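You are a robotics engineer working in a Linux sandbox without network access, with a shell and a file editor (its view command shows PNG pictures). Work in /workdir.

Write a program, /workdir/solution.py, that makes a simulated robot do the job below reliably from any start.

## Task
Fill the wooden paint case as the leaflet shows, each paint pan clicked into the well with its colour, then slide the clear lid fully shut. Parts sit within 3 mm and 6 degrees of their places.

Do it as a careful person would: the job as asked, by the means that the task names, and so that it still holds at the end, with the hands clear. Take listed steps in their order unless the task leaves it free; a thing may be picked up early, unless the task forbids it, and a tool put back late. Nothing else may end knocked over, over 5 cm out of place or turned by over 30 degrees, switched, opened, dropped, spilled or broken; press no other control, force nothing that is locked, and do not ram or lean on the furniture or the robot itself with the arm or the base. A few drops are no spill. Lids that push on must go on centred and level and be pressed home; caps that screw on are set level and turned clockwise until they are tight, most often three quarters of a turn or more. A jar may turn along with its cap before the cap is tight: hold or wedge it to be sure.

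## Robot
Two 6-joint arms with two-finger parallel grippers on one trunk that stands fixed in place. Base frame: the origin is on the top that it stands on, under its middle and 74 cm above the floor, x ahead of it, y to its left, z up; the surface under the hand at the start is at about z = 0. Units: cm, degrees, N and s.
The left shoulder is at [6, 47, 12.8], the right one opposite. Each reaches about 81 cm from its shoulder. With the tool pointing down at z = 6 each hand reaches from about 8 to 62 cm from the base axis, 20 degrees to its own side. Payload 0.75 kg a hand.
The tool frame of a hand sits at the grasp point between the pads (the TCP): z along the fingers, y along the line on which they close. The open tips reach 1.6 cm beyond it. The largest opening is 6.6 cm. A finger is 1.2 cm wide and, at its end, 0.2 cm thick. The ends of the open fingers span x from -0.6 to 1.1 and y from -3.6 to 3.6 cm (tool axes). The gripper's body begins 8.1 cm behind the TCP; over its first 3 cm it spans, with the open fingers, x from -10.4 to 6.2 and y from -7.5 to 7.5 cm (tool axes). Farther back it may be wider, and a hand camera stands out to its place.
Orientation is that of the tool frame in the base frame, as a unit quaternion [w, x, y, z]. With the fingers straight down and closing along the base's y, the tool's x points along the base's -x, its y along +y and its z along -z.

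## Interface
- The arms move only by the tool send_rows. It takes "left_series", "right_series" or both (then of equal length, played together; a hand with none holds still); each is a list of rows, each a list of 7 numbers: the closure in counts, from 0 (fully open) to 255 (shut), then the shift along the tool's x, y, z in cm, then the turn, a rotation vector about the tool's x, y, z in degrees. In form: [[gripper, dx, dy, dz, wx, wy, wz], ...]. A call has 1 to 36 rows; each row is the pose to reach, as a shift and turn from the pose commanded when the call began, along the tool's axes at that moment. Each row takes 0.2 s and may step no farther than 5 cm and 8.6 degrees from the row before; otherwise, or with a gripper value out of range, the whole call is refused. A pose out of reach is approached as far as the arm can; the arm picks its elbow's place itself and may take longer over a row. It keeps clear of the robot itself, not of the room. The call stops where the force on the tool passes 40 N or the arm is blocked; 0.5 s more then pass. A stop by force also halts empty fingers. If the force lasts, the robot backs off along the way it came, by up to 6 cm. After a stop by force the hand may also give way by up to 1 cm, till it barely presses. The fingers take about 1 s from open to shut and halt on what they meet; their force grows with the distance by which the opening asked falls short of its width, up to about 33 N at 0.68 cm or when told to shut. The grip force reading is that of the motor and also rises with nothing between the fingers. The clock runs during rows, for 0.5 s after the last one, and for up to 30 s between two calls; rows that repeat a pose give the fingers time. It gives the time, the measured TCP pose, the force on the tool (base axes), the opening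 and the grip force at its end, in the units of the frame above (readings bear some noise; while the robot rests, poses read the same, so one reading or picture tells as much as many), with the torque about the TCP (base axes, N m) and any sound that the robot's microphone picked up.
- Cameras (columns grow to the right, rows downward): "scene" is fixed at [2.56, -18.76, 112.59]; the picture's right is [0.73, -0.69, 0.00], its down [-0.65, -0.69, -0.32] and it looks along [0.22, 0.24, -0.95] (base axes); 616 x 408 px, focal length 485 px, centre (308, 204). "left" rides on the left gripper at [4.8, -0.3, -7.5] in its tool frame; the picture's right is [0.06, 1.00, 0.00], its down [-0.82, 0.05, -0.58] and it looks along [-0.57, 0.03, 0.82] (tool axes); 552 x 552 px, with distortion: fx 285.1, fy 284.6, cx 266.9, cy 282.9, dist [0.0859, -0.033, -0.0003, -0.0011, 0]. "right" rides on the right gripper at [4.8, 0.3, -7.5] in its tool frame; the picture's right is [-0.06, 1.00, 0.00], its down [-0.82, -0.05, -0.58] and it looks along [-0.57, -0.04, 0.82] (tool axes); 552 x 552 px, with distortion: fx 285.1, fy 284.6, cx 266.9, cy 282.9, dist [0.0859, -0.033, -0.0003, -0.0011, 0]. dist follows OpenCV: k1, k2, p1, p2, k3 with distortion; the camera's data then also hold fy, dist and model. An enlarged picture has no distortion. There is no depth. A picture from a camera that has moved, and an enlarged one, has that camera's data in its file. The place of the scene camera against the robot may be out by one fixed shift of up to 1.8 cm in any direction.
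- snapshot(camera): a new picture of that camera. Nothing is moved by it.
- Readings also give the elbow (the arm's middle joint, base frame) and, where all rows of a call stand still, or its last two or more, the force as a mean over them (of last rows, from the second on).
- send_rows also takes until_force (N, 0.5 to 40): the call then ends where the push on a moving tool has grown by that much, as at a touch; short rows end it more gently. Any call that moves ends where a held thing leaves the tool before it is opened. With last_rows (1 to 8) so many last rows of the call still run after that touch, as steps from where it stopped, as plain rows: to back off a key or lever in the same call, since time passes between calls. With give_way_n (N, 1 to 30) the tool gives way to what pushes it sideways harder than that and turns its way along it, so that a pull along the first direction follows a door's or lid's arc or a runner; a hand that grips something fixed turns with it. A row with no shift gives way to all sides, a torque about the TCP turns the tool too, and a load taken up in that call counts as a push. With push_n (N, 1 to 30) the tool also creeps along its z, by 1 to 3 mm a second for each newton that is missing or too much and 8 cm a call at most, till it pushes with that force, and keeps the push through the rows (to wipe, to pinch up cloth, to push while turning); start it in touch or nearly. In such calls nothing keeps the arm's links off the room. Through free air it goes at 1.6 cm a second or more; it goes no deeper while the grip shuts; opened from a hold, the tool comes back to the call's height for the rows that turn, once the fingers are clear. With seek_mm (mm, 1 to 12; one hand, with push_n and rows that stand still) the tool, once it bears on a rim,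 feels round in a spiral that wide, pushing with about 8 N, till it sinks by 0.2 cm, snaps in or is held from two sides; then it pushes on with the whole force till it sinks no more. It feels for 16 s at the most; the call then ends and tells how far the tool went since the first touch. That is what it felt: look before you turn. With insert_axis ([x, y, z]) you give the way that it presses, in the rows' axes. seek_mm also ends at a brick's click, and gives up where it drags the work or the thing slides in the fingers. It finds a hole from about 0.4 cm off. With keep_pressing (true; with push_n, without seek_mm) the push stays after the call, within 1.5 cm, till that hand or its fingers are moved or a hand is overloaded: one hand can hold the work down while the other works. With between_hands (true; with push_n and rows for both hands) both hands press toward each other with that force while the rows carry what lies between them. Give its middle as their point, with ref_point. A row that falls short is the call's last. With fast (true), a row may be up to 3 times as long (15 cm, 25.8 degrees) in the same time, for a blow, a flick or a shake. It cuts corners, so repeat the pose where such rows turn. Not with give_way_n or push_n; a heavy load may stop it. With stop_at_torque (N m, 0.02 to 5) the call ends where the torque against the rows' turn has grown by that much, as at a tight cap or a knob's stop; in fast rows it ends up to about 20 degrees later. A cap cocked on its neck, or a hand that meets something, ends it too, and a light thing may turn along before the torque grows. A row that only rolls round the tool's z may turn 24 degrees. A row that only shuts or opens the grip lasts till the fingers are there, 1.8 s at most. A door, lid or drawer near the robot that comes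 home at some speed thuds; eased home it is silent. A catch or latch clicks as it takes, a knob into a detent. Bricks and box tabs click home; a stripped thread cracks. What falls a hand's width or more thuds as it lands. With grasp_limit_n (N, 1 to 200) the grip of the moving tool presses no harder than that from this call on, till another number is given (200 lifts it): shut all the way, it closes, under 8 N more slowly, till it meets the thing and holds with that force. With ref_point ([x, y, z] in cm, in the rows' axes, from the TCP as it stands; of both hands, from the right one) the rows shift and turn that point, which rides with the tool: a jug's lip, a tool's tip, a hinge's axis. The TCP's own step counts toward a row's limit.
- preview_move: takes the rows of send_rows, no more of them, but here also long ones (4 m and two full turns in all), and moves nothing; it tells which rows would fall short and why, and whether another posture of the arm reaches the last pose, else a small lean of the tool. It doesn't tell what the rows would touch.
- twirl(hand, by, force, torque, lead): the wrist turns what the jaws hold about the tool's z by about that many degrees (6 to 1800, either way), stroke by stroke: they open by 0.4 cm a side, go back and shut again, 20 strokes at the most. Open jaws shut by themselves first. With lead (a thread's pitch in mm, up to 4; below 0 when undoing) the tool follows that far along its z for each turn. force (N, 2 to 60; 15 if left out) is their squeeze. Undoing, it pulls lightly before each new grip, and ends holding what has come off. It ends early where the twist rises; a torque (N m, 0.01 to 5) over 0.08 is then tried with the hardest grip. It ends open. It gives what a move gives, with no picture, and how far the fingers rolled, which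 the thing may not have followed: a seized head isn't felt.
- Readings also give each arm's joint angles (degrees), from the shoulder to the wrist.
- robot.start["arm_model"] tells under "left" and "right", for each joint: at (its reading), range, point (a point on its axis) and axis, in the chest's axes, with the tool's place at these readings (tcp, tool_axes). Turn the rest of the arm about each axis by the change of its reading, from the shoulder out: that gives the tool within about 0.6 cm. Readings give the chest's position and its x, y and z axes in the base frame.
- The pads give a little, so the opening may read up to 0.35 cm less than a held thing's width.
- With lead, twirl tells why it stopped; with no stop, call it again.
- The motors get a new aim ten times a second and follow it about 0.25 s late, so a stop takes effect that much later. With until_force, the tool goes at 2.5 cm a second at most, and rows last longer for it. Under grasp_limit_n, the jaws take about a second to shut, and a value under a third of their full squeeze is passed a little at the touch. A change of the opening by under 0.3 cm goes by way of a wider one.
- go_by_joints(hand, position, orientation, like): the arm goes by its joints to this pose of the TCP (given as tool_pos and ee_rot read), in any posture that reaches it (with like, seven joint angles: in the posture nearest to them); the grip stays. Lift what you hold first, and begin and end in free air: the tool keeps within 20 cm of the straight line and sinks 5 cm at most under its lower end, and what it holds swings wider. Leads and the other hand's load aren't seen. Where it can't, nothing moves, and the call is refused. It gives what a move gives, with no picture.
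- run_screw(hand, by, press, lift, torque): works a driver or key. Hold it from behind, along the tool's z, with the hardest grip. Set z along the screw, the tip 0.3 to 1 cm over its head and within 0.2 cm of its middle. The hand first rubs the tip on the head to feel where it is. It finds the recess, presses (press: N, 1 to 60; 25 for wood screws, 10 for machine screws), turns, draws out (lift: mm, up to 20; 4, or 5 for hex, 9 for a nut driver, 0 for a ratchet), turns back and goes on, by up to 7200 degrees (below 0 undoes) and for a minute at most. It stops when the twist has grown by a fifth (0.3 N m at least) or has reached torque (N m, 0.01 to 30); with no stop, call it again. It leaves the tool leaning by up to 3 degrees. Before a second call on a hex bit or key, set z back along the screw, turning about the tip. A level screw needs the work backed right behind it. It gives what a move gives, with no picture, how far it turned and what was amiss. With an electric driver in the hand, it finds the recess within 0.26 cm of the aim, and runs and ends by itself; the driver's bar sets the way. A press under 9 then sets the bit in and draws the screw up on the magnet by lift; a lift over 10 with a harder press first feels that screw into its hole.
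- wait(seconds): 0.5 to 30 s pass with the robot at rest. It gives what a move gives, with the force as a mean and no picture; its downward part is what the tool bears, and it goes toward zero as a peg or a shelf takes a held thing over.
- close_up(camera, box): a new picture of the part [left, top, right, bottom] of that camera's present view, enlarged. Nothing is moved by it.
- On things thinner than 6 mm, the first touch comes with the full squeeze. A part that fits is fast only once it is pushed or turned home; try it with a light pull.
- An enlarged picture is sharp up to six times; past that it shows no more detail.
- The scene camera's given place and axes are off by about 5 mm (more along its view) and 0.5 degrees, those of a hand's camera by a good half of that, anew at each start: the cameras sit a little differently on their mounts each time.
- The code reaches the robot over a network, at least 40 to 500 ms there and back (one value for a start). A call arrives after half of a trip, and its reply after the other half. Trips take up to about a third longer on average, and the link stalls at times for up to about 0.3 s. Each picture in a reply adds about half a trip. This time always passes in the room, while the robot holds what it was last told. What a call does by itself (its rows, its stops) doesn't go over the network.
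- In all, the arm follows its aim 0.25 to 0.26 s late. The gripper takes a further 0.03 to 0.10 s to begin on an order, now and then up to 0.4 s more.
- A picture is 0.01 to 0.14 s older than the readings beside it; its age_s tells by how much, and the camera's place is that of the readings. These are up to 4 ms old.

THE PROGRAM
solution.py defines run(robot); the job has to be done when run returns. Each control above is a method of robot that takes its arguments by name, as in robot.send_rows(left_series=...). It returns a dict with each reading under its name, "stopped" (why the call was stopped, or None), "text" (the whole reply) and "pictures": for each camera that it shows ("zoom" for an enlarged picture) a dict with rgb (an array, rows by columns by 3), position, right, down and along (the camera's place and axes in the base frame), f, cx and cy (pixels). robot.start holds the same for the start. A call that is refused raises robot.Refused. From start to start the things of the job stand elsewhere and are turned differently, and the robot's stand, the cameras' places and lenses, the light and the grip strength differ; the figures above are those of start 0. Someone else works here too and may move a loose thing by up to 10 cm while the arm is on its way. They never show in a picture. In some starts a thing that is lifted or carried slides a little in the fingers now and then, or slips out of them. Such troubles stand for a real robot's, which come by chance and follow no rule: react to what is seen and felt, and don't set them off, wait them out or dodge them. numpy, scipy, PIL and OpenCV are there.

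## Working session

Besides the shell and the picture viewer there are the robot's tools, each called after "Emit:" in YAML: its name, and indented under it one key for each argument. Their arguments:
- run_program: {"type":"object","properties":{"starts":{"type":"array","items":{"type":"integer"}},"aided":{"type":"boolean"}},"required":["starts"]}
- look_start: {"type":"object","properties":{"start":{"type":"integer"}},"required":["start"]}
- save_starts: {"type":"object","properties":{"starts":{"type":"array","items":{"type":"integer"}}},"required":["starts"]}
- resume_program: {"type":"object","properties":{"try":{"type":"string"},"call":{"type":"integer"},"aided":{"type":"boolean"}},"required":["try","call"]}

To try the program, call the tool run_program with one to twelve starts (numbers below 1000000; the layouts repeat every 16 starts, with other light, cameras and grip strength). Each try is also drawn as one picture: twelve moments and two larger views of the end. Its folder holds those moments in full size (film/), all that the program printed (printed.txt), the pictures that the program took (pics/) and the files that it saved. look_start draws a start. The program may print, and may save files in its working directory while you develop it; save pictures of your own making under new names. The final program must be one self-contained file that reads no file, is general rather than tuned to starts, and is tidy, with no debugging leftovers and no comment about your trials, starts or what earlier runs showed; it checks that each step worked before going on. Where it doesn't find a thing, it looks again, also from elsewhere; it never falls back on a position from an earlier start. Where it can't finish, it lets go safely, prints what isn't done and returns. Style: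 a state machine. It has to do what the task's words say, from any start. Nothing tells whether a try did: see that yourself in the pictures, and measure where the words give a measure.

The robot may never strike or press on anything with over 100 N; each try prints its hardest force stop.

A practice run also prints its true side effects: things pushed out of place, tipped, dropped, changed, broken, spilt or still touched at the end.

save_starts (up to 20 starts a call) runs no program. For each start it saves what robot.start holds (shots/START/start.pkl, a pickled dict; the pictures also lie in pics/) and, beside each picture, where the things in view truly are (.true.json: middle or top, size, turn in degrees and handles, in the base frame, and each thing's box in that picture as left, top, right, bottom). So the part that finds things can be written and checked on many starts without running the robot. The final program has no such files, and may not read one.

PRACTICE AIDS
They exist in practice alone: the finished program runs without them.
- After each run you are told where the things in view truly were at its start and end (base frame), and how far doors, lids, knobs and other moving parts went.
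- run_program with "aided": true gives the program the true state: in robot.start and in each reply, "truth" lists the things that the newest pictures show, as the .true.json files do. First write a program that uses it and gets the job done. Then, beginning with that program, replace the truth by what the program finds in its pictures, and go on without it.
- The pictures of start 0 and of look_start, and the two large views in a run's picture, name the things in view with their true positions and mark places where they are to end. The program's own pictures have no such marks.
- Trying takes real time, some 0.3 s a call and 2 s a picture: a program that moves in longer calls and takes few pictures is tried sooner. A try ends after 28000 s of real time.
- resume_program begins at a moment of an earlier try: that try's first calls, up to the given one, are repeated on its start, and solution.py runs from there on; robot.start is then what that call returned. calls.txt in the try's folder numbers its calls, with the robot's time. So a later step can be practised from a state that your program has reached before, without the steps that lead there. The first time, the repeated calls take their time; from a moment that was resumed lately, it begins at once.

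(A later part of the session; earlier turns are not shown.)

```bash
cd /workdir && cat src/00_base.py src/10_arm.py
```

```text
"""Fill the paint case as its leaflet shows and slide the lid shut.

Both arms first calibrate themselves by looking at the case, whose shape is known.  Every part is
then located, in the hand and in the case, by fitting its edges to the pictures of a hand camera.
Units are cm, degrees, N and s; a pose is a 4 x 4 matrix.
"""
import copy
import itertools
import math
from collections import Counter, namedtuple
from contextlib import suppress
from functools import lru_cache

import cv2
import numpy as np
from scipy.optimize import least_squares
from scipy.spatial import ConvexHull
from scipy.spatial.transform import Rotation


class Trouble(Exception):
    """A step did not work; the state machine decides how to go on."""


class Missing(Trouble):
    """A part is not where it was taken to be."""


# ---------------------------------------------------------------------------------------------
# Poses and solids
# ---------------------------------------------------------------------------------------------

inv = np.linalg.inv
norm = np.linalg.norm
UP = np.array([0.0, 0.0, 1.0])


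def turn(x=0.0, y=0.0, z=0.0):
    """Rotation matrix of a rotation vector."""
    return cv2.Rodrigues(np.radians([x, y, z]))[0]


def rotvec(R):
    return np.degrees(Rotation.from_matrix(R).as_rotvec())


def pose(p=(0, 0, 0), R=None):
    T = np.eye(4)
    T[:3, 3] = p
    if R is not None:
        T[:3, :3] = R
    return T


def flat(x, y, yaw=0.0, z=0.0):
    """Pose of something that lies level."""
    return pose((x, y, z), turn(z=yaw))


def twist(v):
    """Pose from a shift and a rotation vector."""
    return pose(v[:3], turn(*v[3:]))


def untwist(T):
    return np.r_[T[:3, 3], rotvec(T[:3, :3])]


def raised(T, dz):
    return pose((0, 0, dz)) @ T


def swung(point, angle):
    """A turn about the y axis through a point."""
    return pose(point, turn(y=angle)) @ pose(np.negative(point))


def apply(T, points):
    return np.asarray(points, float) @ T[:3, :3].T + T[:3, 3]


def yaw_of(T):
    return math.degrees(math.atan2(T[1, 0], T[0, 0]))


def tilt_of(T):
    return math.degrees(math.acos(np.clip(T[2, 2], -1, 1)))


def levelled(T, z=0.0):
    return flat(T[0, 3], T[1, 3], yaw_of(T), z)


def wrap(angle, period=360.0):
    return (angle + period / 2) % period - period / 2


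def apart(A, B):
    """Horizontal distance between two poses."""
    return norm(A[:2, 3] - B[:2, 3])


def shifted(A, B):
    """How far a point 10 cm from the origin can be apart between two level poses."""
    return apart(A, B) + 10 * math.radians(abs(wrap(yaw_of(A) - yaw_of(B))))


def tool_down(p, yaw=0.0, pitch=0.0):
    """Tool pose with the fingers down, leaning by pitch toward the heading yaw."""
    return pose(p, turn(z=yaw) @ turn(y=-pitch) @ np.diag([-1.0, 1.0, -1.0]))


def corners(xs, ys, zs):
    return np.array(list(itertools.product(xs, ys, zs)), float)


def ring(radius, z, n=32, centre=(0.0, 0.0)):
    a = np.arange(n) * 2 * np.pi / n
    return np.c_[centre[0] + radius * np.cos(a), centre[1] + radius * np.sin(a), np.full(n, z)]


class Solid:
    """A convex body, kept as its faces' planes."""

    def __init__(self, points, planes=None):
        self.points = np.asarray(points, float)
        if planes is None:
            planes = np.unique(ConvexHull(self.points).equations.round(6), axis=0)
        self.planes = planes

    def at(self, T):
        return Solid(apply(T, self.points), self.planes @ inv(T))

    def grown(self, margin):
        return Solid(self.points, self.planes - (0, 0, 0, margin))

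    def distance(self, points):
        """Distance of the points from the body (a lower bound; negative inside)."""
        return (points @ self.planes[:, :3].T + self.planes[:, 3]).max(axis=-1)

    def hides(self, points, eye, margin):
        """Which points the body, grown by margin, hides from the eye."""
        start = points @ self.planes[:, :3].T + self.planes[:, 3] - margin
        end = self.planes[:, :3] @ eye + self.planes[:, 3] - margin
        cross = start / (start - end + 1e-12)
        enter = np.where(start > 0, cross, 0).max(axis=1)
        leave = np.where(end > 0, cross, 1).min(axis=1)
        return ~((start > 0) & (end > 0)).any(axis=1) & (enter < leave)


def box(xs, ys, zs):
    return Solid(corners(xs, ys, zs))


def post(radius, bottom, top):
    return Solid(np.r_[ring(radius, bottom, 12), ring(radius, top, 12)])


# ---------------------------------------------------------------------------------------------
# Arms
# ---------------------------------------------------------------------------------------------

UPPER_ARM, FOREARM, HAND, ELBOW_KINK = 30.594, 30.0, 19.97, 11.31
LINK_TO_TOOL = np.array([[0.0, 0.0, 1.0], [0.0, 1.0, 0.0], [-1.0, 0.0, 0.0]])
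JOINT_MIN = np.array([-165, -98, 33, -110, 15, -165])
JOINT_MAX = np.array([165, 64, 173, 110, 120, 165])
WIDEST = 6.6
FINGERTIP = 1.6
TIPS = corners((-0.15, 0.9), (0,), (FINGERTIP,))
STIFFNESS = np.array([75.0, 460.0, 395.0, 18.0, 65.0, 18.0])  # N cm for each degree of lag

# Calibration: joint offsets, camera on its mount, shift of the base, sag under the arm's weight.
CAL_SIGMA = np.r_[[0.8] * 3, [3.0] * 3, [0.3] * 3, [0.3] * 3, 0.6, 0.3, 0.3, [0.3] * 3]


def closure_for(width):
    return int(round(255 * np.clip(1 - width / WIDEST, 0, 1)))


def finger_solids(width):
    """The two fingers in the tool frame: a wedge and a knuckle each."""
    solids = []
    for s in (1, -1):
        y = s * width / 2
        wedge = np.r_[corners((-0.15, 0.9), (y, y + s * 0.2), (FINGERTIP,)),
                      corners((-1.3, 2.9), (y, y + s * 2.2), (-5.0,))]
        solids += [Solid(wedge), box((-3.5, 3.55), (y, y + s * 2.3), (-8.1, -5.3))]
    return solids


def hand_points(width):
    """Points on the skin of the hand, in the tool frame."""
    points = []
    for h in (0, 0.5, 1, 1.6, 2.3, 3.2, 4.5, 6.6, 8.5):
        ys = np.array([width / 2, width / 2 + min(0.2 + 0.3 * h, 2.3)])
        points.append(corners((-0.6 - 0.2 * h, 0.2, 0.9 + 0.33 * h), np.r_[ys, -ys], (FINGERTIP - h,)))
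    points.append(corners(np.linspace(-4, 6.2, 4), np.linspace(-7.5, 7.5, 6), (-8.1, -11.1)))
    points.append(corners((-7, -10.4), (-4, 0, 4), (-8.1, -11.1)))
    points.append(corners((-13.5, -9, -4, 4), (-4, 0, 4), (-11.5, -15, -19)))
    return np.concatenate(points)


HAND_BLOCK = Solid(hand_points(WIDEST))


class Arm:
    """One arm: its calibrated kinematics, its hand camera and moves that allow for friction."""

    def __init__(self, robot, side):
        self.robot, self.side = robot, side
        self.sign = 1 if side == "left" else -1
        self.shoulder = np.add(robot.start["chest position"],
                               robot.start["arm_model"][side]["point"][1])
        self.cal = np.zeros(len(CAL_SIGMA))
        self.balance = np.ones(3)
        self.closure = 0
        self.heard = []
        self.read(robot.start)
        self.mount = inv(self.nominal(self.q)) @ camera_pose(robot.start["pictures"][side])
        self.aim = self.q.copy()
        self.last_view = View(self, robot.start["pictures"][side])

    # Kinematics.  Joint vectors are in terms of the readings; poses are true ones.

    def links(self, q):
        waist = turn(z=q[0])
        elbow = self.shoulder + waist @ turn(y=q[1] + ELBOW_KINK)[:, 2] * UPPER_ARM
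        forearm = waist @ turn(y=q[1] + q[2] - 90)
        wrist = elbow + forearm[:, 0] * FOREARM
        R = forearm @ turn(x=q[3]) @ turn(y=q[4]) @ turn(x=q[5]) @ LINK_TO_TOOL
        return elbow, wrist, pose(wrist + HAND * R[:, 2], R)

    def nominal(self, q):
        return self.links(q)[2]

    def nominal_joints(self, T):
        """The joints for a pose as it is read; the arm is stretched if the pose lies too far."""
        w = T[:3, 3] - HAND * T[:3, 2] - self.shoulder
        r, d = math.hypot(w[0], w[1]), np.clip(norm(w), 3, UPPER_ARM + FOREARM - 1e-6)
        waist = math.degrees(math.atan2(w[1], w[0]))
        inner = math.acos((UPPER_ARM ** 2 + FOREARM ** 2 - d * d) / (2 * UPPER_ARM * FOREARM))
        rise = math.acos((UPPER_ARM ** 2 + d * d - FOREARM ** 2) / (2 * UPPER_ARM * d))
        elbow = 180 + ELBOW_KINK - math.degrees(inner)
        shoulder = 90 - ELBOW_KINK - math.degrees(math.atan2(w[2], r) + rise)
        M = (turn(z=waist) @ turn(y=shoulder + elbow - 90)).T @ T[:3, :3] @ LINK_TO_TOOL.T
        wrist = math.atan2(M[1, 0], -M[2, 0]), math.acos(np.clip(M[0, 0], -1, 1)), \
            math.atan2(M[0, 1], M[0, 2])
        return np.r_[waist, shoulder, elbow, np.degrees(wrist)]

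    @staticmethod
    def levers(q):
        """How much of the arm's weight bears on shoulder, elbow and wrist (0 to 1)."""
        wrist = math.cos(math.radians(q[1] + q[2] + q[4] - 90))
        elbow = 0.8 * math.cos(math.radians(q[1] + q[2] - 90)) + 0.2 * wrist
        shoulder = 0.55 * math.sin(math.radians(q[1] + ELBOW_KINK)) + 0.45 * elbow
        return np.array([shoulder, elbow, wrist])

    def offsets(self, q, cal):
        offsets = cal[:6].copy()
        offsets[[1, 2, 4]] += cal[15:18] * self.levers(q)
        return offsets

    def forward(self, q, cal=None):
        cal = self.cal if cal is None else cal
        return pose(cal[12:15]) @ self.nominal(q + self.offsets(q, cal))

    def camera(self, q, cal=None):
        cal = self.cal if cal is None else cal
        return self.forward(q, cal) @ self.mount @ twist(cal[6:12])

    def joints(self, T):
        """Joints that put the tool at T, or None if they lie farther out of their range than now."""
        q = self.nominal_joints(pose(-self.cal[12:15]) @ T)
        q = q - self.offsets(q - self.cal[:6], self.cal)
        low, high = np.minimum(JOINT_MIN, self.q - 0.1), np.maximum(JOINT_MAX, self.q + 0.1)
        return q if np.all((q >= low) & (q <= high)) else None

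    @property
    def tool(self):
        return self.forward(self.q)

    def heading(self, p):
        """Direction of a point as seen from the shoulder."""
        return math.degrees(math.atan2(p[1] - self.shoulder[1], p[0] - self.shoulder[0]))

    def skin(self, q, hand):
        """Points on the hand and the forearm."""
        elbow, wrist, T = self.links(q + self.cal[:6])
        forearm = np.linspace(wrist, elbow, 6)[:, None] + corners((-3, 3), (-3, 3), (-3,))
        return np.r_[apply(T, hand), forearm.reshape(-1, 3)] + self.cal[12:15]

    def solids(self, q):
        """The hand and the forearm as bodies."""
        elbow, wrist, _ = self.links(q + self.cal[:6])
        forearm = np.array([wrist, elbow])[:, None] + corners(*[(-3, 3)] * 3) + self.cal[12:15]
        return [HAND_BLOCK.at(self.forward(q)), Solid(forearm.reshape(-1, 3))]

    # Motion

    def read(self, reply):
        w, x, y, z = reply[self.side + "_ee_rot"]
        T = pose(reply[self.side + "_tool_pos"], Rotation.from_quat([x, y, z, w]).as_matrix())
        self.q = self.nominal_joints(T)
        self.width = reply[self.side + "_width"]

    def sync(self):
        """Command the present pose outright, so that the commanded pose is known."""
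        T = self.nominal(self.rest())
        x, y, z, w = Rotation.from_matrix(T[:3, :3]).as_quat().tolist()
        try:
            self.read(self.robot.go_by_joints(hand=self.side, position=T[:3, 3].tolist(),
                                              orientation=[w, x, y, z]))
            self.aim = self.nominal_joints(T)
        except self.robot.Refused:
            self.aim = self.q.copy()

    def drag(self, q, way):
        """How far the aim has to lead the joints for them to move the given way (+1, 0, -1)."""
        load = max(self.levers(q)[0], 0.1)
        sag = np.array([0, 1.4 * load + 0.07, 0.4, 0, 0.05, 0])
        friction = np.array([0.08, 0.35 + 0.55 * load, 0.35, 0.12, 0.1, 0.15])
        return way * friction - sag

    def send(self, aims, closure=None):
        """Send one row for each aim, then one for a new closure.  Tells whether all of them ran."""
        back = inv(self.nominal(self.aim))
        rows = [[self.closure, *untwist(back @ self.nominal(a)).tolist()] for a in aims]
        if closure is not None:
            self.closure = closure
            rows.append([closure, *rows[-1][1:]])
        reply = self.robot.send_rows(**{self.side + "_series": rows})
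        self.read(reply)
        self.heard += [line for line in reply["text"].splitlines() if line.startswith("heard")]
        if reply["stopped"] or "out of reach" in reply["text"]:
            self.aim = self.q.copy()
            return False
        self.aim = np.array(aims[-1])
        return True

    def drive(self, aims):
        """Send any number of aims, in as many calls as the rows' limits need."""
        chain, last = [], self.aim
        for aim in aims:
            step = untwist(inv(self.nominal(last)) @ self.nominal(aim))
            n = math.ceil(max(norm(step[:3]) / 4.5, norm(step[3:]) / 7.5, 0.01))
            chain += list(np.linspace(last, aim, n + 1)[1:])
            last = aim
        while chain:
            back = inv(self.nominal(self.aim))
            n = 1
            while n < min(36, len(chain)) and norm(untwist(back @ self.nominal(chain[n]))[3:]) < 140:
                n += 1
            if not self.send(chain[:n]):
                return False
            chain = chain[n:]
        return True

    def follow(self, path, speed=3.2):
        """Move along a path of joint vectors, at speed cm a row."""
        path = np.array([self.q, *path])
        poses = [self.nominal(q) for q in path]
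        steps = [untwist(inv(a) @ b) for a, b in zip(poses, poses[1:])]
        clock = np.cumsum([0] + [max(norm(s[:3]) / speed, norm(s[3:]) / min(2.2 * speed, 6.5), 1e-6)
                                 for s in steps])
        rows = math.ceil(clock[-1]) + 1
        ticks = np.cumsum([0.5] + [1.0] * (rows - 2) + [0.5])
        way, last, aims = np.zeros(6), self.q, []
        for t in ticks / ticks[-1] * clock[-1]:
            q = np.array([np.interp(t, clock, column) for column in path.T])
            way = np.where(np.abs(q - last) > 0.02, np.sign(q - last), way)
            aims.append(q + self.drag(q, way))
            last = q
        return self.drive(aims)

    def line(self, start, end):
        """Joint path for a straight move between two poses, or None if it is out of reach."""
        step = untwist(inv(start) @ end)
        n = math.ceil(max(norm(step[:3]), norm(step[3:]) / 4, 1))
        path = [self.joints(start @ twist(step * k / n)) for k in range(1, n + 1)]
        if any(q is None for q in path) or np.abs(np.diff(path, axis=0)).max(initial=0) > 45:
            return None
        return path

    def glide(self, goal, speed=2.0):
        """Move straight to the goal."""
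        path = self.line(self.tool, goal) or [self.joints(goal)]
        if path[-1] is None or np.abs(path[0] - self.q).max() > 45:
            raise Trouble(f"the {self.side} hand cannot reach where it has to go")
        return self.follow(path, speed)

    def lift(self, by, speed=1.5):
        """Go straight up by that much, or as far as the arm reaches."""
        paths = (self.line(self.tool, raised(self.tool, dz)) for dz in np.arange(by, 0, -0.5))
        path = next(filter(None, paths), None)
        return path is None or self.follow(path, speed)

    def rest(self):
        """The aim at which no joint creeps."""
        return self.q + self.drag(self.q, 0)

    def slopes(self, point):
        """How a point that rides with the tool shifts, and the tool turns, for a degree of each joint."""
        T = self.tool
        moved = [self.forward(self.q + d) for d in 0.1 * np.eye(6)]
        return np.array([np.r_[apply(M, point) - apply(T, point), rotvec(M[:3, :3] @ T[:3, :3].T)]
                         for M in moved]).T / 0.1

    def miss(self, goal, point):
        """How far such a point, and the tool's turn, are from where they would be at the goal."""
        T = self.tool
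        return np.r_[apply(T, point) - apply(goal, point), rotvec(T[:3, :3] @ goal[:3, :3].T)]

    def led(self, change):
        """The aim at which the joints make a small change and the others stay."""
        way = np.sign(change)
        lead = way * np.maximum(way * (self.aim - self.q), way * self.drag(self.q, 0.7 * way))
        return np.where(np.abs(change) > 0.02, self.q + change + lead, self.rest())

    def settle(self, goal, point, tolerance, tries=6, from_above=False):
        """Bring a point that rides with the tool to where it is when the tool is at goal.

        tolerance holds the shifts and turns allowed, in base axes.  The large joints stick and
        slip, so the wrist does as much as it can.  With from_above the point is only lined up,
        so that the shoulder alone will bring it down on its goal.
        """
        for _ in range(tries):
            error, slopes = self.miss(goal, point), self.slopes(point)
            if from_above:
                fall = slopes[:, 1] / slopes[2, 1]
                error, slopes = error - fall * error[2], slopes - np.outer(fall, slopes[2])
                log('   line', error, round(self.miss(goal, point)[2], 2))  #dev
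            error, slopes = error / tolerance, slopes / np.array(tolerance)[:, None]
            if np.abs(error).max() < 1:
                break
            for joints in ([4], [3], [5], [3, 4], [3, 4, 5], [1, 3, 4, 5], [0, 1, 3, 4, 5], list(range(6))):
                change = np.zeros(6)
                change[joints] = np.linalg.lstsq(slopes[:, joints], -error, rcond=1e-3)[0]
                if np.abs(error + slopes @ change).max() < 0.7:
                    break
            if not self.drive([self.led(change)]):
                break

    def load(self):
        """The downward force that the shoulder's lag stands for."""
        lag = (self.aim - self.q - self.drag(self.q, 1))[1]
        return lag * STIFFNESS[1] / norm(self.tool[:2, 3] - self.shoulder[:2])

    def plunge(self, goal, point, beyond):
        """Line the point up over the goal, and take it through there in one move of the shoulder."""
        self.settle(goal, point, (0.05, 0.05, 1, 2, 2, 0.6), 8, from_above=True)
        change, aim = np.zeros(6), self.aim.copy()
        change[1] = -(self.miss(goal, point)[2] + beyond) / self.slopes(point)[2, 1]
        aim[1] = self.led(change)[1]
        self.drive([aim])

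    def lower(self, goal, point, force=6.0):
        """Go down to the goal in small steps by the shoulder, while the wrist steers the point.

        Ends early where the tool bears on something.  Gives the height that is left.
        """
        weights, joints = 1 / np.array([0.05, 0.05, 0.05, 2.0, 2.0, 0.7]), [0, 1, 3, 4, 5]
        for _ in range(12):
            error = self.miss(goal, point)
            log('   lower', error, round(self.load(), 1))  #dev
            if error[2] < 0.1 or self.load() > force:
                break
            error[2] = min(error[2], 0.3)
            change = np.zeros(6)
            slopes = self.slopes(point)[:, joints] * weights[:, None]
            change[joints] = np.linalg.lstsq(slopes, -error * weights, rcond=1e-3)[0]
            if not self.drive([self.led(change)]):
                break
        return self.miss(goal, point)[2]

    def bear(self, force, point):
        """The aim at which a point that touches something pushes on it with the force (base axes)."""
        torque = np.degrees(self.slopes(point)[:3].T @ force)
        lag = torque / STIFFNESS
        return self.q + lag + self.drag(self.q, np.clip(lag / 0.3, -1, 1) * (1, 1, 0, 0, 0, 0))

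    def grip(self, width, aim=None):
        """Open or shut the fingers to a width."""
        self.send([self.rest() if aim is None else aim], closure_for(width))

    def has_heard(self, sound):
        return any(sound in line for line in self.heard)

    def look(self):
        picture = self.robot.snapshot(camera=self.side)["pictures"][self.side]
        self.last_view = View(self, picture)
        return self.last_view
```

```bash
cd /workdir && cat src/20_view.py src/30_shapes.py
```

```text
# ---------------------------------------------------------------------------------------------
# Pictures and edge fitting
# ---------------------------------------------------------------------------------------------

TABLE_TINT = np.array([1.07, 1.0, 0.82])
PAINT = dict(red=(2, 9, 0.6), orange=(22, 8, 0.66), yellow=(44, 8, 0.66),
             green=(131, 30, 0.36), blue=(222, 18, 0.45), purple=(277, 22, 0.36))
PINK = (350, 14, 0.3)

# What grows across an edge, toward its inside, as weights on red, green and blue.
BRIGHT, DARK, WHITE, ANY = (0.34, 0.33, 0.33), (-0.34, -0.33, -0.33), (0, 0, 1), (0, 0, 0)
TINT = dict(red=(1, -0.5, -0.5), orange=(1, 0, -1), yellow=(0.5, 0.5, -1),
            green=(-0.8, 1, -0.2), blue=(-0.8, -0.2, 1), purple=(0.3, -1, 0.7))

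Blob = namedtuple("Blob", "colour pixel outline")
Fit = namedtuple("Fit", "pose score count weight")


def camera_pose(picture):
    u, _, v = np.linalg.svd(np.array([picture["right"], picture["down"], picture["along"]]).T)
    return pose(picture["position"], u @ v)


def segment(a, b, inward, contrast, spacing=0.4):
    """Samples along a straight edge: place, direction, way to the inside, contrast."""
    a, b = np.array(a, float), np.array(b, float)
    n = max(2, round(norm(b - a) / spacing))
    places = a + ((np.arange(n) + 0.7) / (n + 0.4))[:, None] * (b - a)
    return np.c_[places, np.tile(np.r_[(b - a) / norm(b - a), inward, contrast], (n, 1))]


def rectangle(xs, ys, z, contrast, spacing=0.4, corner=0.0):
    edges = []
    for k, s in ((0, 1), (1, -1)):
        edges.append(segment((xs[0] + corner, ys[k], z), (xs[1] - corner, ys[k], z), (0, s, 0),
                             contrast, spacing))
        edges.append(segment((xs[k], ys[0] + corner, z), (xs[k], ys[1] - corner, z), (s, 0, 0),
                             contrast, spacing))
    return np.concatenate(edges)


def circle(centre, radius, z, contrast, n=24):
    out = ring(1, 0, n)
    return np.c_[ring(radius, z, n, centre), np.cross(UP, out), -out, np.tile(contrast, (n, 1))]


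def silhouette(points, eye, contrast, spacing=0.2):
    """Samples along the outline that a convex cloud of points shows to the eye."""
    middle = points.mean(axis=0)
    along = (middle - eye) / norm(middle - eye)
    across = np.linalg.svd(along[None])[2][1:]
    seen = (points - eye) @ across.T / np.maximum((points - eye) @ along, 0.1)[:, None]
    loop = points[cv2.convexHull(seen.astype(np.float32), returnPoints=False)[:, 0]]
    loop = np.r_[loop, loop[:1]]
    length = np.cumsum(np.r_[0, norm(np.diff(loop, axis=0), axis=1)])
    marks = np.arange(spacing / 2, length[-1], spacing)
    k = np.searchsorted(length, marks) - 1
    direction = (loop[k + 1] - loop[k]) / (length[k + 1] - length[k])[:, None]
    places = loop[k] + direction * (marks - length[k])[:, None]
    return np.c_[places, direction, middle - places, np.tile(contrast, (len(k), 1))]


def moved(T, edges):
    return np.c_[apply(T, edges[:, :3]), edges[:, 3:6] @ T[:3, :3].T, edges[:, 6:9] @ T[:3, :3].T, edges[:, 9:]]


def white_balance(rgb):
    """Gains that give the table, which fills most of the picture, its usual tint."""
    pixels = rgb[:240:3, ::3].reshape(-1, 3).astype(float)
    light = pixels.max(axis=1)
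    plain = pixels[(light > 90) & (light < 250) & (pixels.min(axis=1) > 0.6 * light)]
    return TABLE_TINT / np.median(plain / plain[:, 1:2], axis=0) if len(plain) > 500 else np.ones(3)


class View:
    """A picture of a hand camera, with the joints at which it was taken."""

    def __init__(self, arm, picture):
        self.arm, self.q, self.width = arm, arm.q.copy(), arm.width
        self.rgb, self.gains = picture["rgb"], (arm.balance / 255).astype(np.float32)
        self.focal = np.array([picture["f"], picture.get("fy", picture["f"])], float)
        self.centre = np.array([picture["cx"], picture["cy"]], float) - 0.5
        self.lens = np.array(picture.get("dist", np.zeros(5)), float)
        self.size = np.array(self.rgb.shape[1::-1])
        self.place()

    @property
    @lru_cache(maxsize=1)
    def smooth(self):
        return cv2.GaussianBlur(self.rgb * self.gains, (0, 0), 0.7)

    @property
    @lru_cache(maxsize=1)
    def hsv(self):
        return cv2.cvtColor(self.smooth, cv2.COLOR_RGB2HSV)

    def place(self):
        """Put the camera and the fingers where the arm's present calibration has them."""
        self.pose, self.tool = self.arm.camera(self.q), self.arm.forward(self.q)
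        self.back, self.eye = inv(self.pose), self.pose[:3, 3]
        self.hand = [solid.at(self.tool) for solid in finger_solids(self.width)]

    def from_joints(self, q):
        """What the camera would have in view at other joint angles, with the fingers open."""
        other = copy.copy(self)
        other.q, other.width = q, WIDEST
        other.place()
        return other

    def project(self, points):
        c = apply(self.back, points)
        x, y = (c[:, :2] / np.maximum(c[:, 2:], 1e-3)).T
        k1, k2, p1, p2, k3 = self.lens
        r = np.minimum(x * x + y * y, 2.2)
        gain = 1 + r * (k1 + r * (k2 + r * k3))
        x, y = np.clip(x, -9, 9), np.clip(y, -9, 9)
        bent = np.c_[x * gain + 2 * p1 * x * y + p2 * (r + 2 * x * x),
                     y * gain + 2 * p2 * x * y + p1 * (r + 2 * y * y)]
        return bent * self.focal + self.centre

    def on_plane(self, pixels, z):
        """Where the pixels' rays meet the level plane at height z."""
        plain = ((np.reshape(pixels, (-1, 1, 2)) - self.centre) / self.focal).astype(float)
        plain = cv2.undistortPoints(plain, np.eye(3), self.lens)[:, 0]
        rays = np.c_[plain, np.ones(len(plain))] @ self.pose[:3, :3].T
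        reach = (z - self.eye[2]) / np.minimum(rays[:, 2], -1e-3)
        return self.eye + rays * np.where(reach > 0, reach, 1e4)[:, None]

    def sees(self, points, covers=(), margin=0.1, border=3):
        """Which points lie in the picture, hidden neither by the fingers nor by the covers."""
        pixels = self.project(points)
        seen = np.all((pixels > border) & (pixels < self.size - 1 - border), axis=1)
        for solids, grown in ((self.hand, 0.12), (covers, margin)):
            for solid in solids:
                seen &= ~solid.hides(points, self.eye, grown)
        return seen

    def sample(self, pixels):
        pixels = pixels.astype(np.float32)
        return cv2.remap(self.smooth, pixels[..., 0], pixels[..., 1], cv2.INTER_LINEAR,
                         borderMode=cv2.BORDER_REPLICATE)

    def mask(self, hue, spread, saturation):
        h, s, v = self.hsv.transpose(2, 0, 1)
        return (np.abs(wrap(h - hue)) < spread) & (s > saturation) & (v > 0.13)

    def is_white(self, point):
        """Whether the picture is light and without colour round a point."""
        pixels = self.project(point + ring(0.4, 0, 6))
        _, saturation, value = cv2.cvtColor(self.sample(pixels[None]), cv2.COLOR_RGB2HSV)[0].T
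        return saturation.max() < 0.25 and value.mean() > 0.8 * np.median(self.hsv[::8, ::8, 2])

    @staticmethod
    def patches(mask, colour=None, least=12):
        outlines = cv2.findContours(mask.astype(np.uint8), cv2.RETR_EXTERNAL, cv2.CHAIN_APPROX_NONE)[0]
        blobs = []
        for outline in outlines:
            m = cv2.moments(outline)
            if m["m00"] >= least:
                blobs.append(Blob(colour, np.array([m["m10"], m["m01"]]) / m["m00"], outline[:, 0]))
        return blobs

    def paint_blobs(self, least=12):
        return [blob for colour in PAINT for blob in self.patches(self.mask(*PAINT[colour]), colour, least)]

    def footprint(self, blob, z):
        """Middle, length, width and direction of a blob, were it to lie at height z."""
        points = self.on_plane(blob.outline, z)[:, :2].astype(np.float32)
        middle, (a, b), angle = cv2.minAreaRect(points)
        return np.array(middle), max(a, b), min(a, b), angle if a >= b else angle + 90

    def find_edges(self, pixels, normals, contrast, reach):
        """Search along the normals for each edge: its distance and whether there is one."""
        steps = np.arange(-reach - 0.5, reach + 0.6, 0.5)
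        profile = self.sample(pixels[:, None] + steps[:, None] * normals[:, None])
        slope = (profile[:, 2:] - profile[:, :-2]) / (profile.mean(axis=(1, 2))[:, None, None] + 0.08)
        steps = steps[1:-1]
        signed = np.einsum("nsc,nc->ns", slope, contrast)
        strength = np.where(contrast.any(axis=1)[:, None], signed, norm(slope, axis=2) * 0.6)
        peaks = np.zeros_like(strength)
        inner = strength[:, 1:-1]
        peaks[:, 1:-1] = inner * ((inner >= strength[:, :-2]) & (inner >= strength[:, 2:]))
        k = np.clip((np.sqrt(np.maximum(peaks, 0)) * (1 - 0.5 * (steps / reach) ** 2)).argmax(axis=1),
                    1, len(steps) - 2)
        rows = np.arange(len(k))
        a, b, c = strength[rows, k - 1], strength[rows, k], strength[rows, k + 1]
        fine = np.clip(0.5 * (a - c) / np.minimum(a - 2 * b + c, -1e-9), -0.5, 0.5)
        return steps[k] + 0.5 * fine, peaks[rows, k] > 0.025

    def fit(self, edges_for, start, sigma, reach=8.0, covers=(), frame=None):
        """Fit an edge model, beginning at the pose start.

        sigma tells how far the pose may be from start, as shift and turn in the given frame.
        The score is the share of the visible samples that have an edge where the model has one.
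        """
        frame = start if frame is None else frame
        rest = inv(frame) @ start
        prior = np.diag(1 / np.square(sigma))
        x, T = np.zeros(6), start
        stages = [reach] + [r for r in (14, 9, 6, 4, 2.5) if r < reach] + [2.0, 2.0]
        for stage in stages:
            edges = edges_for(apply(inv(T), self.eye))
            edges = edges[self.sees(apply(T, edges[:, :3]), covers)]
            if len(edges) < 8:
                return Fit(start, 0.0, 0, np.zeros((6, 6)))
            points = edges[:, :3]
            pixels = self.project(apply(T, points))
            along = self.project(apply(T, points + 0.01 * edges[:, 3:6])) - pixels
            inside = self.project(apply(T, points + 0.01 * edges[:, 6:9])) - pixels
            normals = along[:, ::-1] * [-1, 1] / (norm(along, axis=1)[:, None] + 1e-12)
            normals *= np.where((normals * inside).sum(axis=1) < 0, -1, 1)[:, None]
            offset, found = self.find_edges(pixels, normals, edges[:, 9:], stage)
            slopes = np.array([((self.project(apply(frame @ twist(x + d) @ rest, points)) - pixels)
                                * normals).sum(axis=1) * 1e3 for d in 1e-3 * np.eye(6)]).T
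            step = np.zeros(6)
            for scale in (0.7, 0.5, 0.35, 0.25, 0.25):
                weight = found / (1 + ((offset - slopes @ step) / (scale * stage)) ** 2)
                weighted = slopes.T * weight
                step = np.linalg.solve(weighted @ slopes + prior, weighted @ offset - prior @ x)
            x += step
            T = frame @ twist(x) @ rest
        good = found & (np.abs(offset - slopes @ step) < 1.0)
        return Fit(T, good.mean(), int(good.sum()), weighted @ slopes)

    def find_outline(self, edges, floor, covers, least):
        """Level poses, up to half a turn, at which a flat edge model matches the picture, the best first."""
        scale, span, tint = 5.0, min(1.2 * self.eye[2], 40.0), edges[0, 9:]
        middle = self.eye[:2] + 0.3 * self.eye[2] * self.pose[:2, 2]
        axis = np.arange(-span, span, 1 / scale)
        grid = np.dstack([*np.meshgrid(middle[0] + axis, middle[1] + axis),
                          np.full((len(axis),) * 2, floor + edges[0, 2])])
        coarse = grid[2::4, 2::4]
        seen = self.sees(coarse.reshape(-1, 3), covers).reshape(coarse.shape[:2]).astype(np.float32)
        pixels = self.project(grid.reshape(-1, 3)).reshape(*grid.shape[:2], 2)
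        shade = np.log(self.sample(pixels) + 0.03) @ tint.astype(np.float32)
        slopes = np.array(np.gradient(shade)[::-1])
        slopes *= cv2.resize(cv2.erode(seen, None), shade.shape) / (norm(slopes, axis=0) + 0.03)
        half = int(norm(edges[:, :2], axis=1).max() * scale) + 3
        best, yaws = np.zeros((2, *shade.shape), np.float32)
        for yaw in np.linspace(0, 180, int(half * 1.5), endpoint=False):
            R = turn(z=yaw)
            columns, rows = (edges[:, :3] @ R[:2].T * scale + half).round().astype(int).T
            match = 0
            for slope, inward in zip(slopes, R[:2] @ edges[:, 6:9].T * np.sign(edges[:, 9:] @ tint)):
                template = np.zeros((2 * half + 1,) * 2, np.float32)
                np.add.at(template, (rows, columns), inward / len(edges))
                match = match + cv2.filter2D(slope, -1, template, borderType=cv2.BORDER_CONSTANT)
            yaws[match > best] = yaw
            best = np.maximum(best, match)
        peaks = np.argwhere((best > least) & (best == cv2.dilate(best, np.ones((21, 21)))))
        return [flat(*grid[row, column, :2], yaws[row, column], floor)
                for row, column in sorted(peaks, key=lambda peak: -best[tuple(peak)])]

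    def constellation(self, marks, slack):
        """Level poses at which coloured discs (colour, x, y, z, radius) match the paint blobs."""
        blobs = self.paint_blobs(least=5)
        pairs = []
        for k, (colour, x, y, z, radius) in enumerate(marks):
            for blob in (b for b in blobs if b.colour == colour):
                place = self.on_plane(blob.pixel, z)[0]
                size = math.sqrt(cv2.contourArea(blob.outline) / np.pi) + 0.5
                if 0.5 < size * apply(self.back, place)[2] / self.focal[0] / radius < 1.5:
                    pairs.append((k, complex(x, y), complex(*place[:2])))
        if len(pairs) < 3:
            return []
        mark, model, seen = map(np.array, zip(*pairs))
        guesses = {}
        for i, j in itertools.combinations(range(len(pairs)), 2):
            if abs(model[j] - model[i]) < 1:
                continue
            spin = (seen[j] - seen[i]) / (model[j] - model[i])
            if abs(abs(spin) - 1) > slack:
                continue
            error = np.abs(seen[i] + spin * (model - model[i]) - seen)
            hits = np.flatnonzero(error < 0.3 + 2.5 * slack)
            if len(set(mark[hits])) >= 3:
                a, b = model[hits], seen[hits]
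                spin = np.vdot(a - a.mean(), b - b.mean())
                origin = b.mean() - a.mean() * spin / abs(spin)
                guesses[tuple(hits)] = (len(set(mark[hits])),
                                        flat(origin.real, origin.imag, np.angle(spin, deg=True)))
        return sorted(guesses.values(), key=lambda guess: -guess[0])


# ---------------------------------------------------------------------------------------------
# The things.  Each has its origin under its middle; the case's x points to its open end.
# ---------------------------------------------------------------------------------------------

WELL_FLOOR, TRAY_TOP, GROOVE_FLOOR, CASE_TOP = 1.75, 2.2, 3.4, 4.3
LIPS_END = 10.1
WELLS = dict(red=(2.7, 4.4), orange=(-2.3, 4.4), yellow=(-7.3, 4.4),
             green=(2.7, -0.6), blue=(-2.3, -0.6), purple=(-7.3, -0.6))
RECESSES = dict(palette=((5.625, 9.775), (-2.475, 6.275)), eraser=((5.325, 9.675), (-5.975, -3.825)),
                brush=((-9.95, 4.35), (-5.6, -4.2)))
CASE_WALLS = [box((-11.5, 10.1), (7.6, 8.6), (0, CASE_TOP)), box((-11.5, 10.1), (-8.6, -7.6), (0, CASE_TOP)),
              box((-11.5, -10.5), (-8.6, 8.6), (0, CASE_TOP)), box((10.5, 11.5), (-8.6, 8.6), (0, GROOVE_FLOOR))]
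TRAY = box((-10.5, 10.5), (-7.6, 7.6), (0, TRAY_TOP))
CASE_BLOCK = box((-11.5, 11.5), (-8.6, 8.6), (0, CASE_TOP))
PAINT_RADIUS, PAINT_LEVEL = 1.44, 1.5
LID_TOP, KNOB_X = 0.3, 10.0


def rounded_block(length, width, height, corner, bevel):
    """Points on a block with round upright corners and bevelled upper and lower edges."""
    points = []
    for a in np.radians([0, 30, 60, 90]):
        radius, rise = corner - bevel * (1 - math.cos(a)), bevel * (1 - math.sin(a))
        for z in (rise, height - rise):
            arc = ring(radius, z, 24)
            arc[:, :2] += np.sign(arc[:, :2].round(9)) * [length / 2 - corner, width / 2 - corner]
            points.append(arc)
    return np.concatenate(points)


PAN_SKIN = rounded_block(3.2, 3.2, 1.5, 1.6, 0.12)
ERASER_SKIN = rounded_block(4.2, 2.0, 1.5, 0.2, 0.15)
PALETTE_SKIN = rounded_block(4.0, 8.6, 1.5, 0.5, 0.08)
BRUSH_SKIN = np.concatenate([ring(r, x, 24)[:, [2, 0, 1]] + (0, 0, 0.6)
                             for x, r in ((-3.65, 0.6), (5.3, 0.6), (6.9, 0.3), (7.0, 0.2))])
BRISTLE_SKIN = np.concatenate([ring(r, x, 12)[:, [2, 0, 1]] + (0, 0, 0.6)
                               for x, r in ((-7.0, 0.03), (-6.4, 0.33), (-5.8, 0.42), (-5.4, 0.38))])
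KNOB_SKIN = rounded_block(1.6, 5.6, 1.8, 0.15, 0.1) + (KNOB_X, 0, LID_TOP)
KNOB = box((KNOB_X - 0.8, KNOB_X + 0.8), (-2.8, 2.8), (0, 2.1))


def pan_edges(colour):
    return lambda eye: circle((0, 0), PAINT_RADIUS, PAINT_LEVEL, TINT[colour], 48)


def whole_pan_edges(colour):
    def edges(eye):
        outline, facing = silhouette(PAN_SKIN, eye, ANY), eye[2] - PAINT_LEVEL > 0.2 * norm(eye)
        return np.r_[outline, pan_edges(colour)(eye)] if facing else outline
    return edges


def eraser_edges(eye):
    return silhouette(ERASER_SKIN, eye, (1, -1, 0))


def brush_edges(eye):
    handle, bristles = silhouette(BRUSH_SKIN, eye, TINT["red"]), silhouette(BRISTLE_SKIN, eye, ANY)
    ferrule = circle((0, 0), 0.6, -3.65, TINT["red"], 20)[:, [2, 0, 1, 5, 3, 4, 6, 7, 8, 9, 10, 11]]
    ferrule[:, 6:9] = (1, 0, 0)
    ferrule = ferrule[ferrule[:, 1:3] @ (eye[1:] - (0, 0.6)) > 0.25 * norm(eye[1:])]
    ferrule[:, 2] += 0.6
    return np.r_[handle[handle[:, 0] > -3.6], ferrule, bristles[bristles[:, 0] < -5.45]]


PALETTE_RIM = np.concatenate([rectangle((-1.72, 1.72), ys, 1.5, DARK, 0.2, 0.3)
                              for ys in ((-4.02, -0.15), (0.15, 4.02))])
LID_FRAME = np.r_[rectangle((-9.63, 10.27), (-7.16, 7.16), LID_TOP, TINT["blue"], 0.3, 0.5),
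                  rectangle((-9.31, 9.97), (-6.86, 6.86), LID_TOP, -np.array(TINT["blue"]), 0.3, 0.4)]


def palette_edges(eye):
    return np.r_[PALETTE_RIM, silhouette(PALETTE_SKIN, eye, ANY, 0.3)]


def lid_edges(eye):
    frame = LID_FRAME[~KNOB.hides(LID_FRAME[:, :3], eye, 0.1)]
    return np.r_[frame, silhouette(KNOB_SKIN, eye, TINT["orange"], 0.2)]


def case_edges(eye, filled):
    sunk = []
    for colour, well in WELLS.items():
        if colour in filled:
            sunk.append(circle(well, PAINT_RADIUS, WELL_FLOOR + PAINT_LEVEL, DARK, 32))
        else:
            sunk += [circle(well, 0.9, WELL_FLOOR, TINT[colour]), circle(well, 1.66, TRAY_TOP, DARK)]
    sunk += [rectangle(*sides, TRAY_TOP, DARK, 0.3) for name, sides in RECESSES.items() if name not in filled]
    sunk = np.concatenate([*sunk, rectangle((-10.5, 10.5), (-7.6, 7.6), TRAY_TOP, TINT["blue"], corner=0.3)])
    for wall in CASE_WALLS:
        sunk = sunk[~wall.hides(sunk[:, :3], eye, -0.02)]
    rim = []
    for s, top in ((1, GROOVE_FLOOR), (-1, CASE_TOP)):
        rim += [segment((s * 10.5, -7.6, top), (s * 10.5, 7.6, top), (s, 0, 0), BRIGHT),
                segment((-10.5, s * 7.6, CASE_TOP), (10.1, s * 7.6, CASE_TOP), (0, s, 0), BRIGHT)]
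        # A wall's outer edge stands out only where the wall's outer face is not in view.
        if s * eye[0] < 11.5:
            rim.append(segment((s * 11.5, -7.6, top), (s * 11.5, 7.6, top), (-s, 0, 0), ANY))
        if s * eye[1] < 8.6:
            rim.append(segment((-11.5, s * 8.6, CASE_TOP), (10.1, s * 8.6, CASE_TOP), (0, -s, 0), ANY))
    return np.concatenate([sunk, *rim])


def finger_edges(eye):
    lines = (((-0.15, 1.65), (0.82, 1.65), (0, -1)), ((-0.15, 1.65), (-0.68, -1.9), (1, 0)),
             ((0.84, 1.65), (1.32, 0.2), (-1, 0)))
    return np.concatenate([segment((a[0], y, a[1]), (b[0], y, b[1]), (inward[0], 0, inward[1]), DARK, 0.1)
                           for a, b, inward in lines for y in (-WIDEST / 2, WIDEST / 2)])


def case_solids(case):
    return [solid.at(case) for solid in (*CASE_WALLS, TRAY)]


def case_marks(filled):
    return [(colour, *well, WELL_FLOOR + PAINT_LEVEL, PAINT_RADIUS) if colour in filled
            else (colour, *well, WELL_FLOOR, 0.9) for colour, well in WELLS.items()]


# A grip: its place, the direction in which the fingers close, its width, the fingertips' height.
Grip = namedtuple("Grip", "x y closing width tips")
# period: the turn after which the part looks the same.  seat: its pose in the case.
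Part = namedtuple("Part", "edges solids grips period seat")
PARTS = {colour: Part(pan_edges(colour), [post(1.6, 0, 1.5)], [Grip(0, 0, 90, 3.2, 0.75)], 15,
                      flat(*well, z=WELL_FLOOR)) for colour, well in WELLS.items()}
PARTS["palette"] = Part(palette_edges, [box((-2, 2), (-4.3, 4.3), (0, 1.5))],
                        [Grip(0, 0, 90, 0.3, 0.6), Grip(0, 0, 0, 4.0, 0.7)], 180, flat(7.7, 1.9, z=WELL_FLOOR))
PARTS["eraser"] = Part(eraser_edges, [box((-2.1, 2.1), (-1, 1), (0, 1.5))],
                       [Grip(0, 0, 90, 2.0, 0.7), Grip(0, 0, 0, 4.2, 0.7)], 180, flat(7.5, -4.9, z=WELL_FLOOR))
PARTS["brush"] = Part(brush_edges, [box((-7, 7), (-0.6, 0.6), (0, 1.2))],
                      [Grip(0, 0, 90, 1.2, 0.28), Grip(1.4, 0, 90, 1.2, 0.28)], 360, flat(-2.8, -4.9, z=1.9))
PARTS["lid"] = Part(lid_edges, [box((-11, 11), (-8, 8), (0, LID_TOP)), KNOB],
                    [Grip(KNOB_X, 0, 0, 1.6, 0.55)], 360, flat(0.45, 0, z=GROOVE_FLOOR))

# A part that has fallen over counts as a shape of its own.  A quarter turn, which brings its x up,
# makes it the next shape; TURNS gives that shape and its frame.
SHAPES, TURNS = dict(PARTS), {}
POSTURES = {name: [name] for name in PARTS}


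def add_posture(part, posture, edges, depth, height, grip, period, spin=0):
    name, after = f"{part} {posture}", POSTURES[part][-1]
    frame = pose((-depth / 2, 0, height / 2), turn(y=90)) @ flat(0, 0, spin)
    upright = frame @ TURNS[after][1] if after in TURNS else frame
    SHAPES[name] = Part(lambda eye: moved(upright, edges(apply(inv(upright), eye))),
                        [solid.at(upright) for solid in PARTS[part].solids], [grip], period, None)
    TURNS[name] = after, frame
    POSTURES[part].append(name)


for paint in WELLS:
    add_posture(paint, "on its side", whole_pan_edges(paint), 1.5, 3.2, Grip(0.33, 0, 90, 3.2, 0.8), 360)
    add_posture(paint, "upside down", whole_pan_edges(paint), 3.2, 1.5, Grip(0, 0, 90, 3.2, 0.3), 15)
add_posture("eraser", "on its side", eraser_edges, 1.5, 2.0, Grip(0.33, 0, 90, 4.2, 0.3), 180, spin=90)
# The outline of a fallen pan, as seen from above, and its height.
FALLEN_PAN = {"on its side": (rectangle((-0.75, 0.75), (-1.6, 1.6), 1.6, WHITE, 0.2), 3.2),
              "upside down": (circle((0, 0), 1.6, 1.5, WHITE, 48), 1.5)}

CASE_GRIPS = [Grip(-11, 1.9, 0, 1.0, 2.7), Grip(0.2, 8.1, 90, 1.0, 2.7), Grip(0.2, -8.1, 90, 1.0, 2.7)]
LID_NOSE = np.array([-11.0, 0.0, 0.0])
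LID_ENTRY = flat(21.9, 0, z=GROOVE_FLOOR)  # the lid with its nose on the ledge of the open end

LEAFLET = Solid(np.r_[corners((-21, 21), (-9.9, 9.7), (0,)), corners((-21, 21), (5.2, 6.0), (26.5,))])
LEAFLET_MARKS = [(colour, x, y, z, 0.6) for colours, xs, y, z in (
    (PAINT, (-6.43, -3.83, -1.15, 3.57, 6.28, 8.97), 3.52, 23.32),
    (("yellow", "orange", "red"), (12.2, 14.16, 16.13), -5.5, 7.53),
    (("purple", "blue", "green"), (12.2, 14.16, 16.13), -6.48, 5.82)) for colour, x in zip(colours, xs)]
CARTON = box((-7.5, 7.5), (-10, 10), (0, 13))
CARDBOARD = (32, 12, 0.42)
ARM_BASE = [post(8.0, 0, 17)]
MAST = [post(5.3, 0, 5), post(3.6, 5, 10), post(2.0, 10, 110)]
```

```bash
cd /workdir && cat src/40_find.py
```

```text
# ---------------------------------------------------------------------------------------------
# Finding things in a picture
# ---------------------------------------------------------------------------------------------

LEVEL = [0.8, 0.8, 0.06, 0.2, 0.2, 6]
ASKEW = [0.8, 0.8, 0.4, 8, 8, 6]


def fallen_pans(view, colour, posture, floor, covers):
    """Rough poses of a pan that shows its white outside, with their x toward the paint."""
    outline, top = FALLEN_PAN[posture]
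    paint = [view.on_plane(blob.pixel, floor + outline[0, 2])[0]
             for blob in view.patches(view.mask(*PAINT[colour]), least=4)]
    for T in view.find_outline(outline, floor, covers, 0.3):
        if view.is_white(T[:3, 3] + top * UP):
            shows_paint = any(norm(place[:2] - T[:2, 3]) < 1.8 for place in paint)
            yield T if shows_paint == (apply(inv(T), view.eye)[0] > 0) else T @ flat(0, 0, 180)


def guesses_for(view, name, floor, covers):
    """Rough poses of a part, were it to stand at height floor."""
    if name == "palette":
        return view.find_outline(PALETTE_RIM, floor, covers, 0.3)[:3]
    if name == "lid":
        return [T @ end @ flat(shift, 0) for T in view.find_outline(LID_FRAME, floor, covers, 0.2)[:2]
                for end in (pose(), flat(0.65, 0, 180)) for shift in (0, -0.7, 0.7)]
    part, _, posture = name.partition(" ")
    if posture and part in WELLS:
        return list(itertools.islice(fallen_pans(view, part, posture, floor, covers), 4))
    colour, z, lengths, widths = dict(
        eraser=(PINK, 1.0, (3.4, 6.2), (1.5, 4.2)),
        brush=(PAINT["red"], 0.6, (7.5, 12.5), (0.6, 2.2))).get(
        part, (PAINT.get(part), PAINT_LEVEL, (2.2, 3.7), (1.7, 3.5)))
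    guesses = []
    for blob in view.patches(view.mask(*colour), least=40):
        middle, length, width, yaw = view.footprint(blob, floor + z)
        if lengths[0] < length < lengths[1] and widths[0] < width < widths[1]:
            T = flat(*middle, yaw, floor)
            if name == "brush":
                guesses += [T @ flat(0, 0, flip) @ flat(-1.65, 0) for flip in (0, 180)]
            else:
                guesses += [T, T @ flat(0, 0, 90)] if part == "eraser" else [T]
    return guesses


def spot(view, name, covers, floor=0.0):
    """The best fit of a part that stands on the table, or lies at about the height floor, or None."""
    edges, least, best = SHAPES[name].edges, 0.85 if floor and name in TURNS else 0.68, None
    for guess in guesses_for(view, name, floor, covers):
        distance = norm(guess[:3, 3] - view.eye)
        if distance < 60 and view.sees(apply(guess, edges(apply(inv(guess), view.eye))[:, :3]), covers).mean() > 0.5:
            fit = view.fit(edges, guess, ASKEW if floor else LEVEL, np.clip(200 / distance, 5, 14), covers)
            if fit.score > least and (best is None or fit.score * fit.count > best.score * best.count):
                best = fit
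    if best and name == "lid" and view.sees(apply(best.pose, KNOB.points), covers).mean() < 0.5:
        return None  # only its knob tells which way round the lid lies
    return best


def righted(name, T):
    """The level pose that has the part's grip where the pose T has it."""
    grip, level = SHAPES[name].grips[0], levelled(T)
    point = (grip.x, grip.y, grip.tips)
    return raised(pose(apply(T, point) - apply(level, point)) @ level, max(0.0, 0.05 - T[2, 3]))


def locate(view, shapes, scene):
    """Which of a part's shapes lies on the table, or else on or against something, and its level pose."""
    walls = [] if "lid" in shapes else case_solids(scene.case)
    others = [solid.at(T).grown(0.3) for name, T in scene.loose.items() for solid in SHAPES[name].solids]
    for floors, covers in (([0.0], scene.covers()), ([0.7, TRAY_TOP, GROOVE_FLOOR], scene.fixtures + walls)):
        found = []
        for name in shapes:
            hiding = covers + (others if name in TURNS else [])
            fits = list(filter(None, (spot(view, name, hiding, floor) for floor in floors)))
            if fits:
                fit = max(fits, key=lambda fit: fit.score * fit.count)
                place = righted(name, fit.pose) if floors[0] else levelled(fit.pose)
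                found.append((fit.score + 0.05 * (name in PARTS), name, place))
                log('   locate', name, floors, untwist(fit.pose), round(fit.score, 2), fit.count)  #dev
        if found:
            return max(found, key=lambda option: option[0])[1:]
    return None, None


def seated(view, case, name):
    """Whether the view shows the part in its place in the case."""
    part = PARTS[name]
    seat = case @ part.seat
    covers = [] if name == "lid" else case_solids(case)
    level = view.fit(part.edges, seat, [0.4, 0.3, 0.02, 0.2, 0.2, 3], 8, covers)
    error, rise = untwist(inv(seat) @ level.pose), 0.0
    if name in ("palette", "eraser"):
        tilted = view.fit(part.edges, level.pose, [0.4, 0.3, 0.3, 5, 5, 3], 6, covers)
        points = part.solids[0].points
        rise = (apply(inv(seat) @ tilted.pose, points) - points)[:, 2].max()
    log('seated', name, error, round(level.score, 2), level.count, 'rise', round(rise, 2))  #dev
    return level.score > 0.7 and math.hypot(norm(error[:2]) / 0.25, max(rise, 0) / 0.22) < 1 and abs(error[5]) < 3.5


def spot_leaflet(views):
    """Pose of the leaflet, from the coloured discs printed on it."""
    found = [guess for view in views for guess in view.constellation(LEAFLET_MARKS, 0.12)[:1]
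             if guess[0] >= 5]
    if not found:
        return None
    most = max(hits for hits, _ in found)
    return flat(*np.median([(*T[:2, 3], yaw_of(T)) for hits, T in found if hits >= most - 2], axis=0))


def spot_carton(views, covers):
    """Pose of the stock carton: where its outline covers the most cardboard and the least else."""
    step, maps, seeds = 6, [], []
    for view in views:
        pixels = np.mgrid[:view.size[1]:step, :view.size[0]:step][::-1].reshape(2, -1).T
        places = view.on_plane(pixels, 0.0)
        usable = view.sees(places, covers, 1.0) & (norm(places - view.eye, axis=1) < 120)
        brown = view.mask(*CARDBOARD)[::step, ::step].astype(np.uint8)
        brown = cv2.morphologyEx(brown, cv2.MORPH_OPEN, np.ones((5, 5), np.uint8))
        maps.append(usable.reshape(brown.shape) * (2.0 * brown - 1))
        seeds += list(view.on_plane(pixels, 6.0)[maps[-1].ravel() > 0][::60, :2])

    def match(x):
        total, points = 0, apply(flat(*x), CARTON.points)
        for view, votes in zip(views, maps):
            if apply(view.back, points)[:, 2].min() > 3:
                outline = cv2.convexHull((view.project(points) / step).round().astype(np.int32))
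                total += (cv2.fillConvexPoly(np.zeros(votes.shape), outline, 1) * votes).sum()
        return total

    seeds = [(*seed, 0.0) for seed in seeds if abs(seed[0]) < 75 and abs(seed[1]) < 65]
    if not seeds:
        return None
    best = np.array(max(seeds, key=match))
    for stride in (4, 4, 2, 2, 1, 1, 0.5):
        best = max((best + d * stride for d in corners((-1, 0, 1), (-1, 0, 1), (-3, 0, 3))), key=match)
    return flat(*best) if match(best) > 200 else None


def spot_case(view, filled, expected=None, loose=False, covers=()):
    """The fit of the case, looked for where it is expected and then by its coloured discs."""
    sigma = [1.5, 1.5, 2, 4, 4, 5] if loose else [0.6, 0.6, 0.07, 0.25, 0.25, 3]

    def fit_from(guess, least):
        parts = [solid.at(guess @ PARTS[name].seat).grown(-0.25) for name in filled if name != "lid"
                 for solid in PARTS[name].solids]
        fit = view.fit(lambda eye: case_edges(eye, filled), guess, sigma, 14 if loose else 9,
                       [*covers, *parts])
        return fit if fit.score > 0.62 and fit.count > least else None

    found = None if expected is None else fit_from(expected, 50)
    for _, guess in [] if found else view.constellation(case_marks(filled), 0.25 if loose else 0.08)[:3]:
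        found = found or fit_from(guess, 90)
    return found


# ---------------------------------------------------------------------------------------------
# Calibration
# ---------------------------------------------------------------------------------------------

# A camera's measured pose against the case, or against its own fingers if q is None.
Sighting = namedtuple("Sighting", "arm q camera weight")


def sighting(view, fit, q, floor):
    spread = inv(fit.weight + 1e-3 * np.eye(6)) + np.diag(np.square(floor))
    return Sighting(view.arm, q, inv(fit.pose) @ view.pose, np.linalg.cholesky(inv(spread)).T)


def finger_sighting(view):
    view.hand = []
    fit = view.fit(finger_edges, view.tool, [0.4, 0.4, 0.4, 0.3, 0.3, 0.3], 18)
    view.place()
    return [sighting(view, fit, None, [0.07] * 3 + [1.0] * 3)] if fit.score > 0.6 else []


def calibrate(arms, sightings, case):
    """Fit the arms' calibrations and the pose of the case to the sightings.

    Gives that pose, and for each sighting whether it agrees with the result.
    """
    def errors(x):
        back, cals = inv(flat(*x[:3])), x[3:].reshape(len(arms), -1)
        rows = list(cals / CAL_SIGMA)
        for arm, q, camera, weight in sightings:
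            cal = cals[arms.index(arm)]
            model = arm.mount @ twist(cal[6:12]) if q is None else back @ arm.camera(q, cal)
            rows.append(weight @ untwist(model @ inv(camera)))
        return np.concatenate(rows)

    start = np.concatenate([(*case[:2, 3], yaw_of(case)), *(arm.cal for arm in arms)])
    x = least_squares(errors, least_squares(errors, start, method="lm").x, loss="cauchy", f_scale=3).x
    for arm, cal in zip(arms, x[3:].reshape(len(arms), -1)):
        arm.cal = cal
    misses = norm(errors(x)[len(x) - 3:].reshape(-1, 6), axis=1)
    log('misses', misses.round(0))  #dev
    return flat(*x[:3]), misses < 12
```

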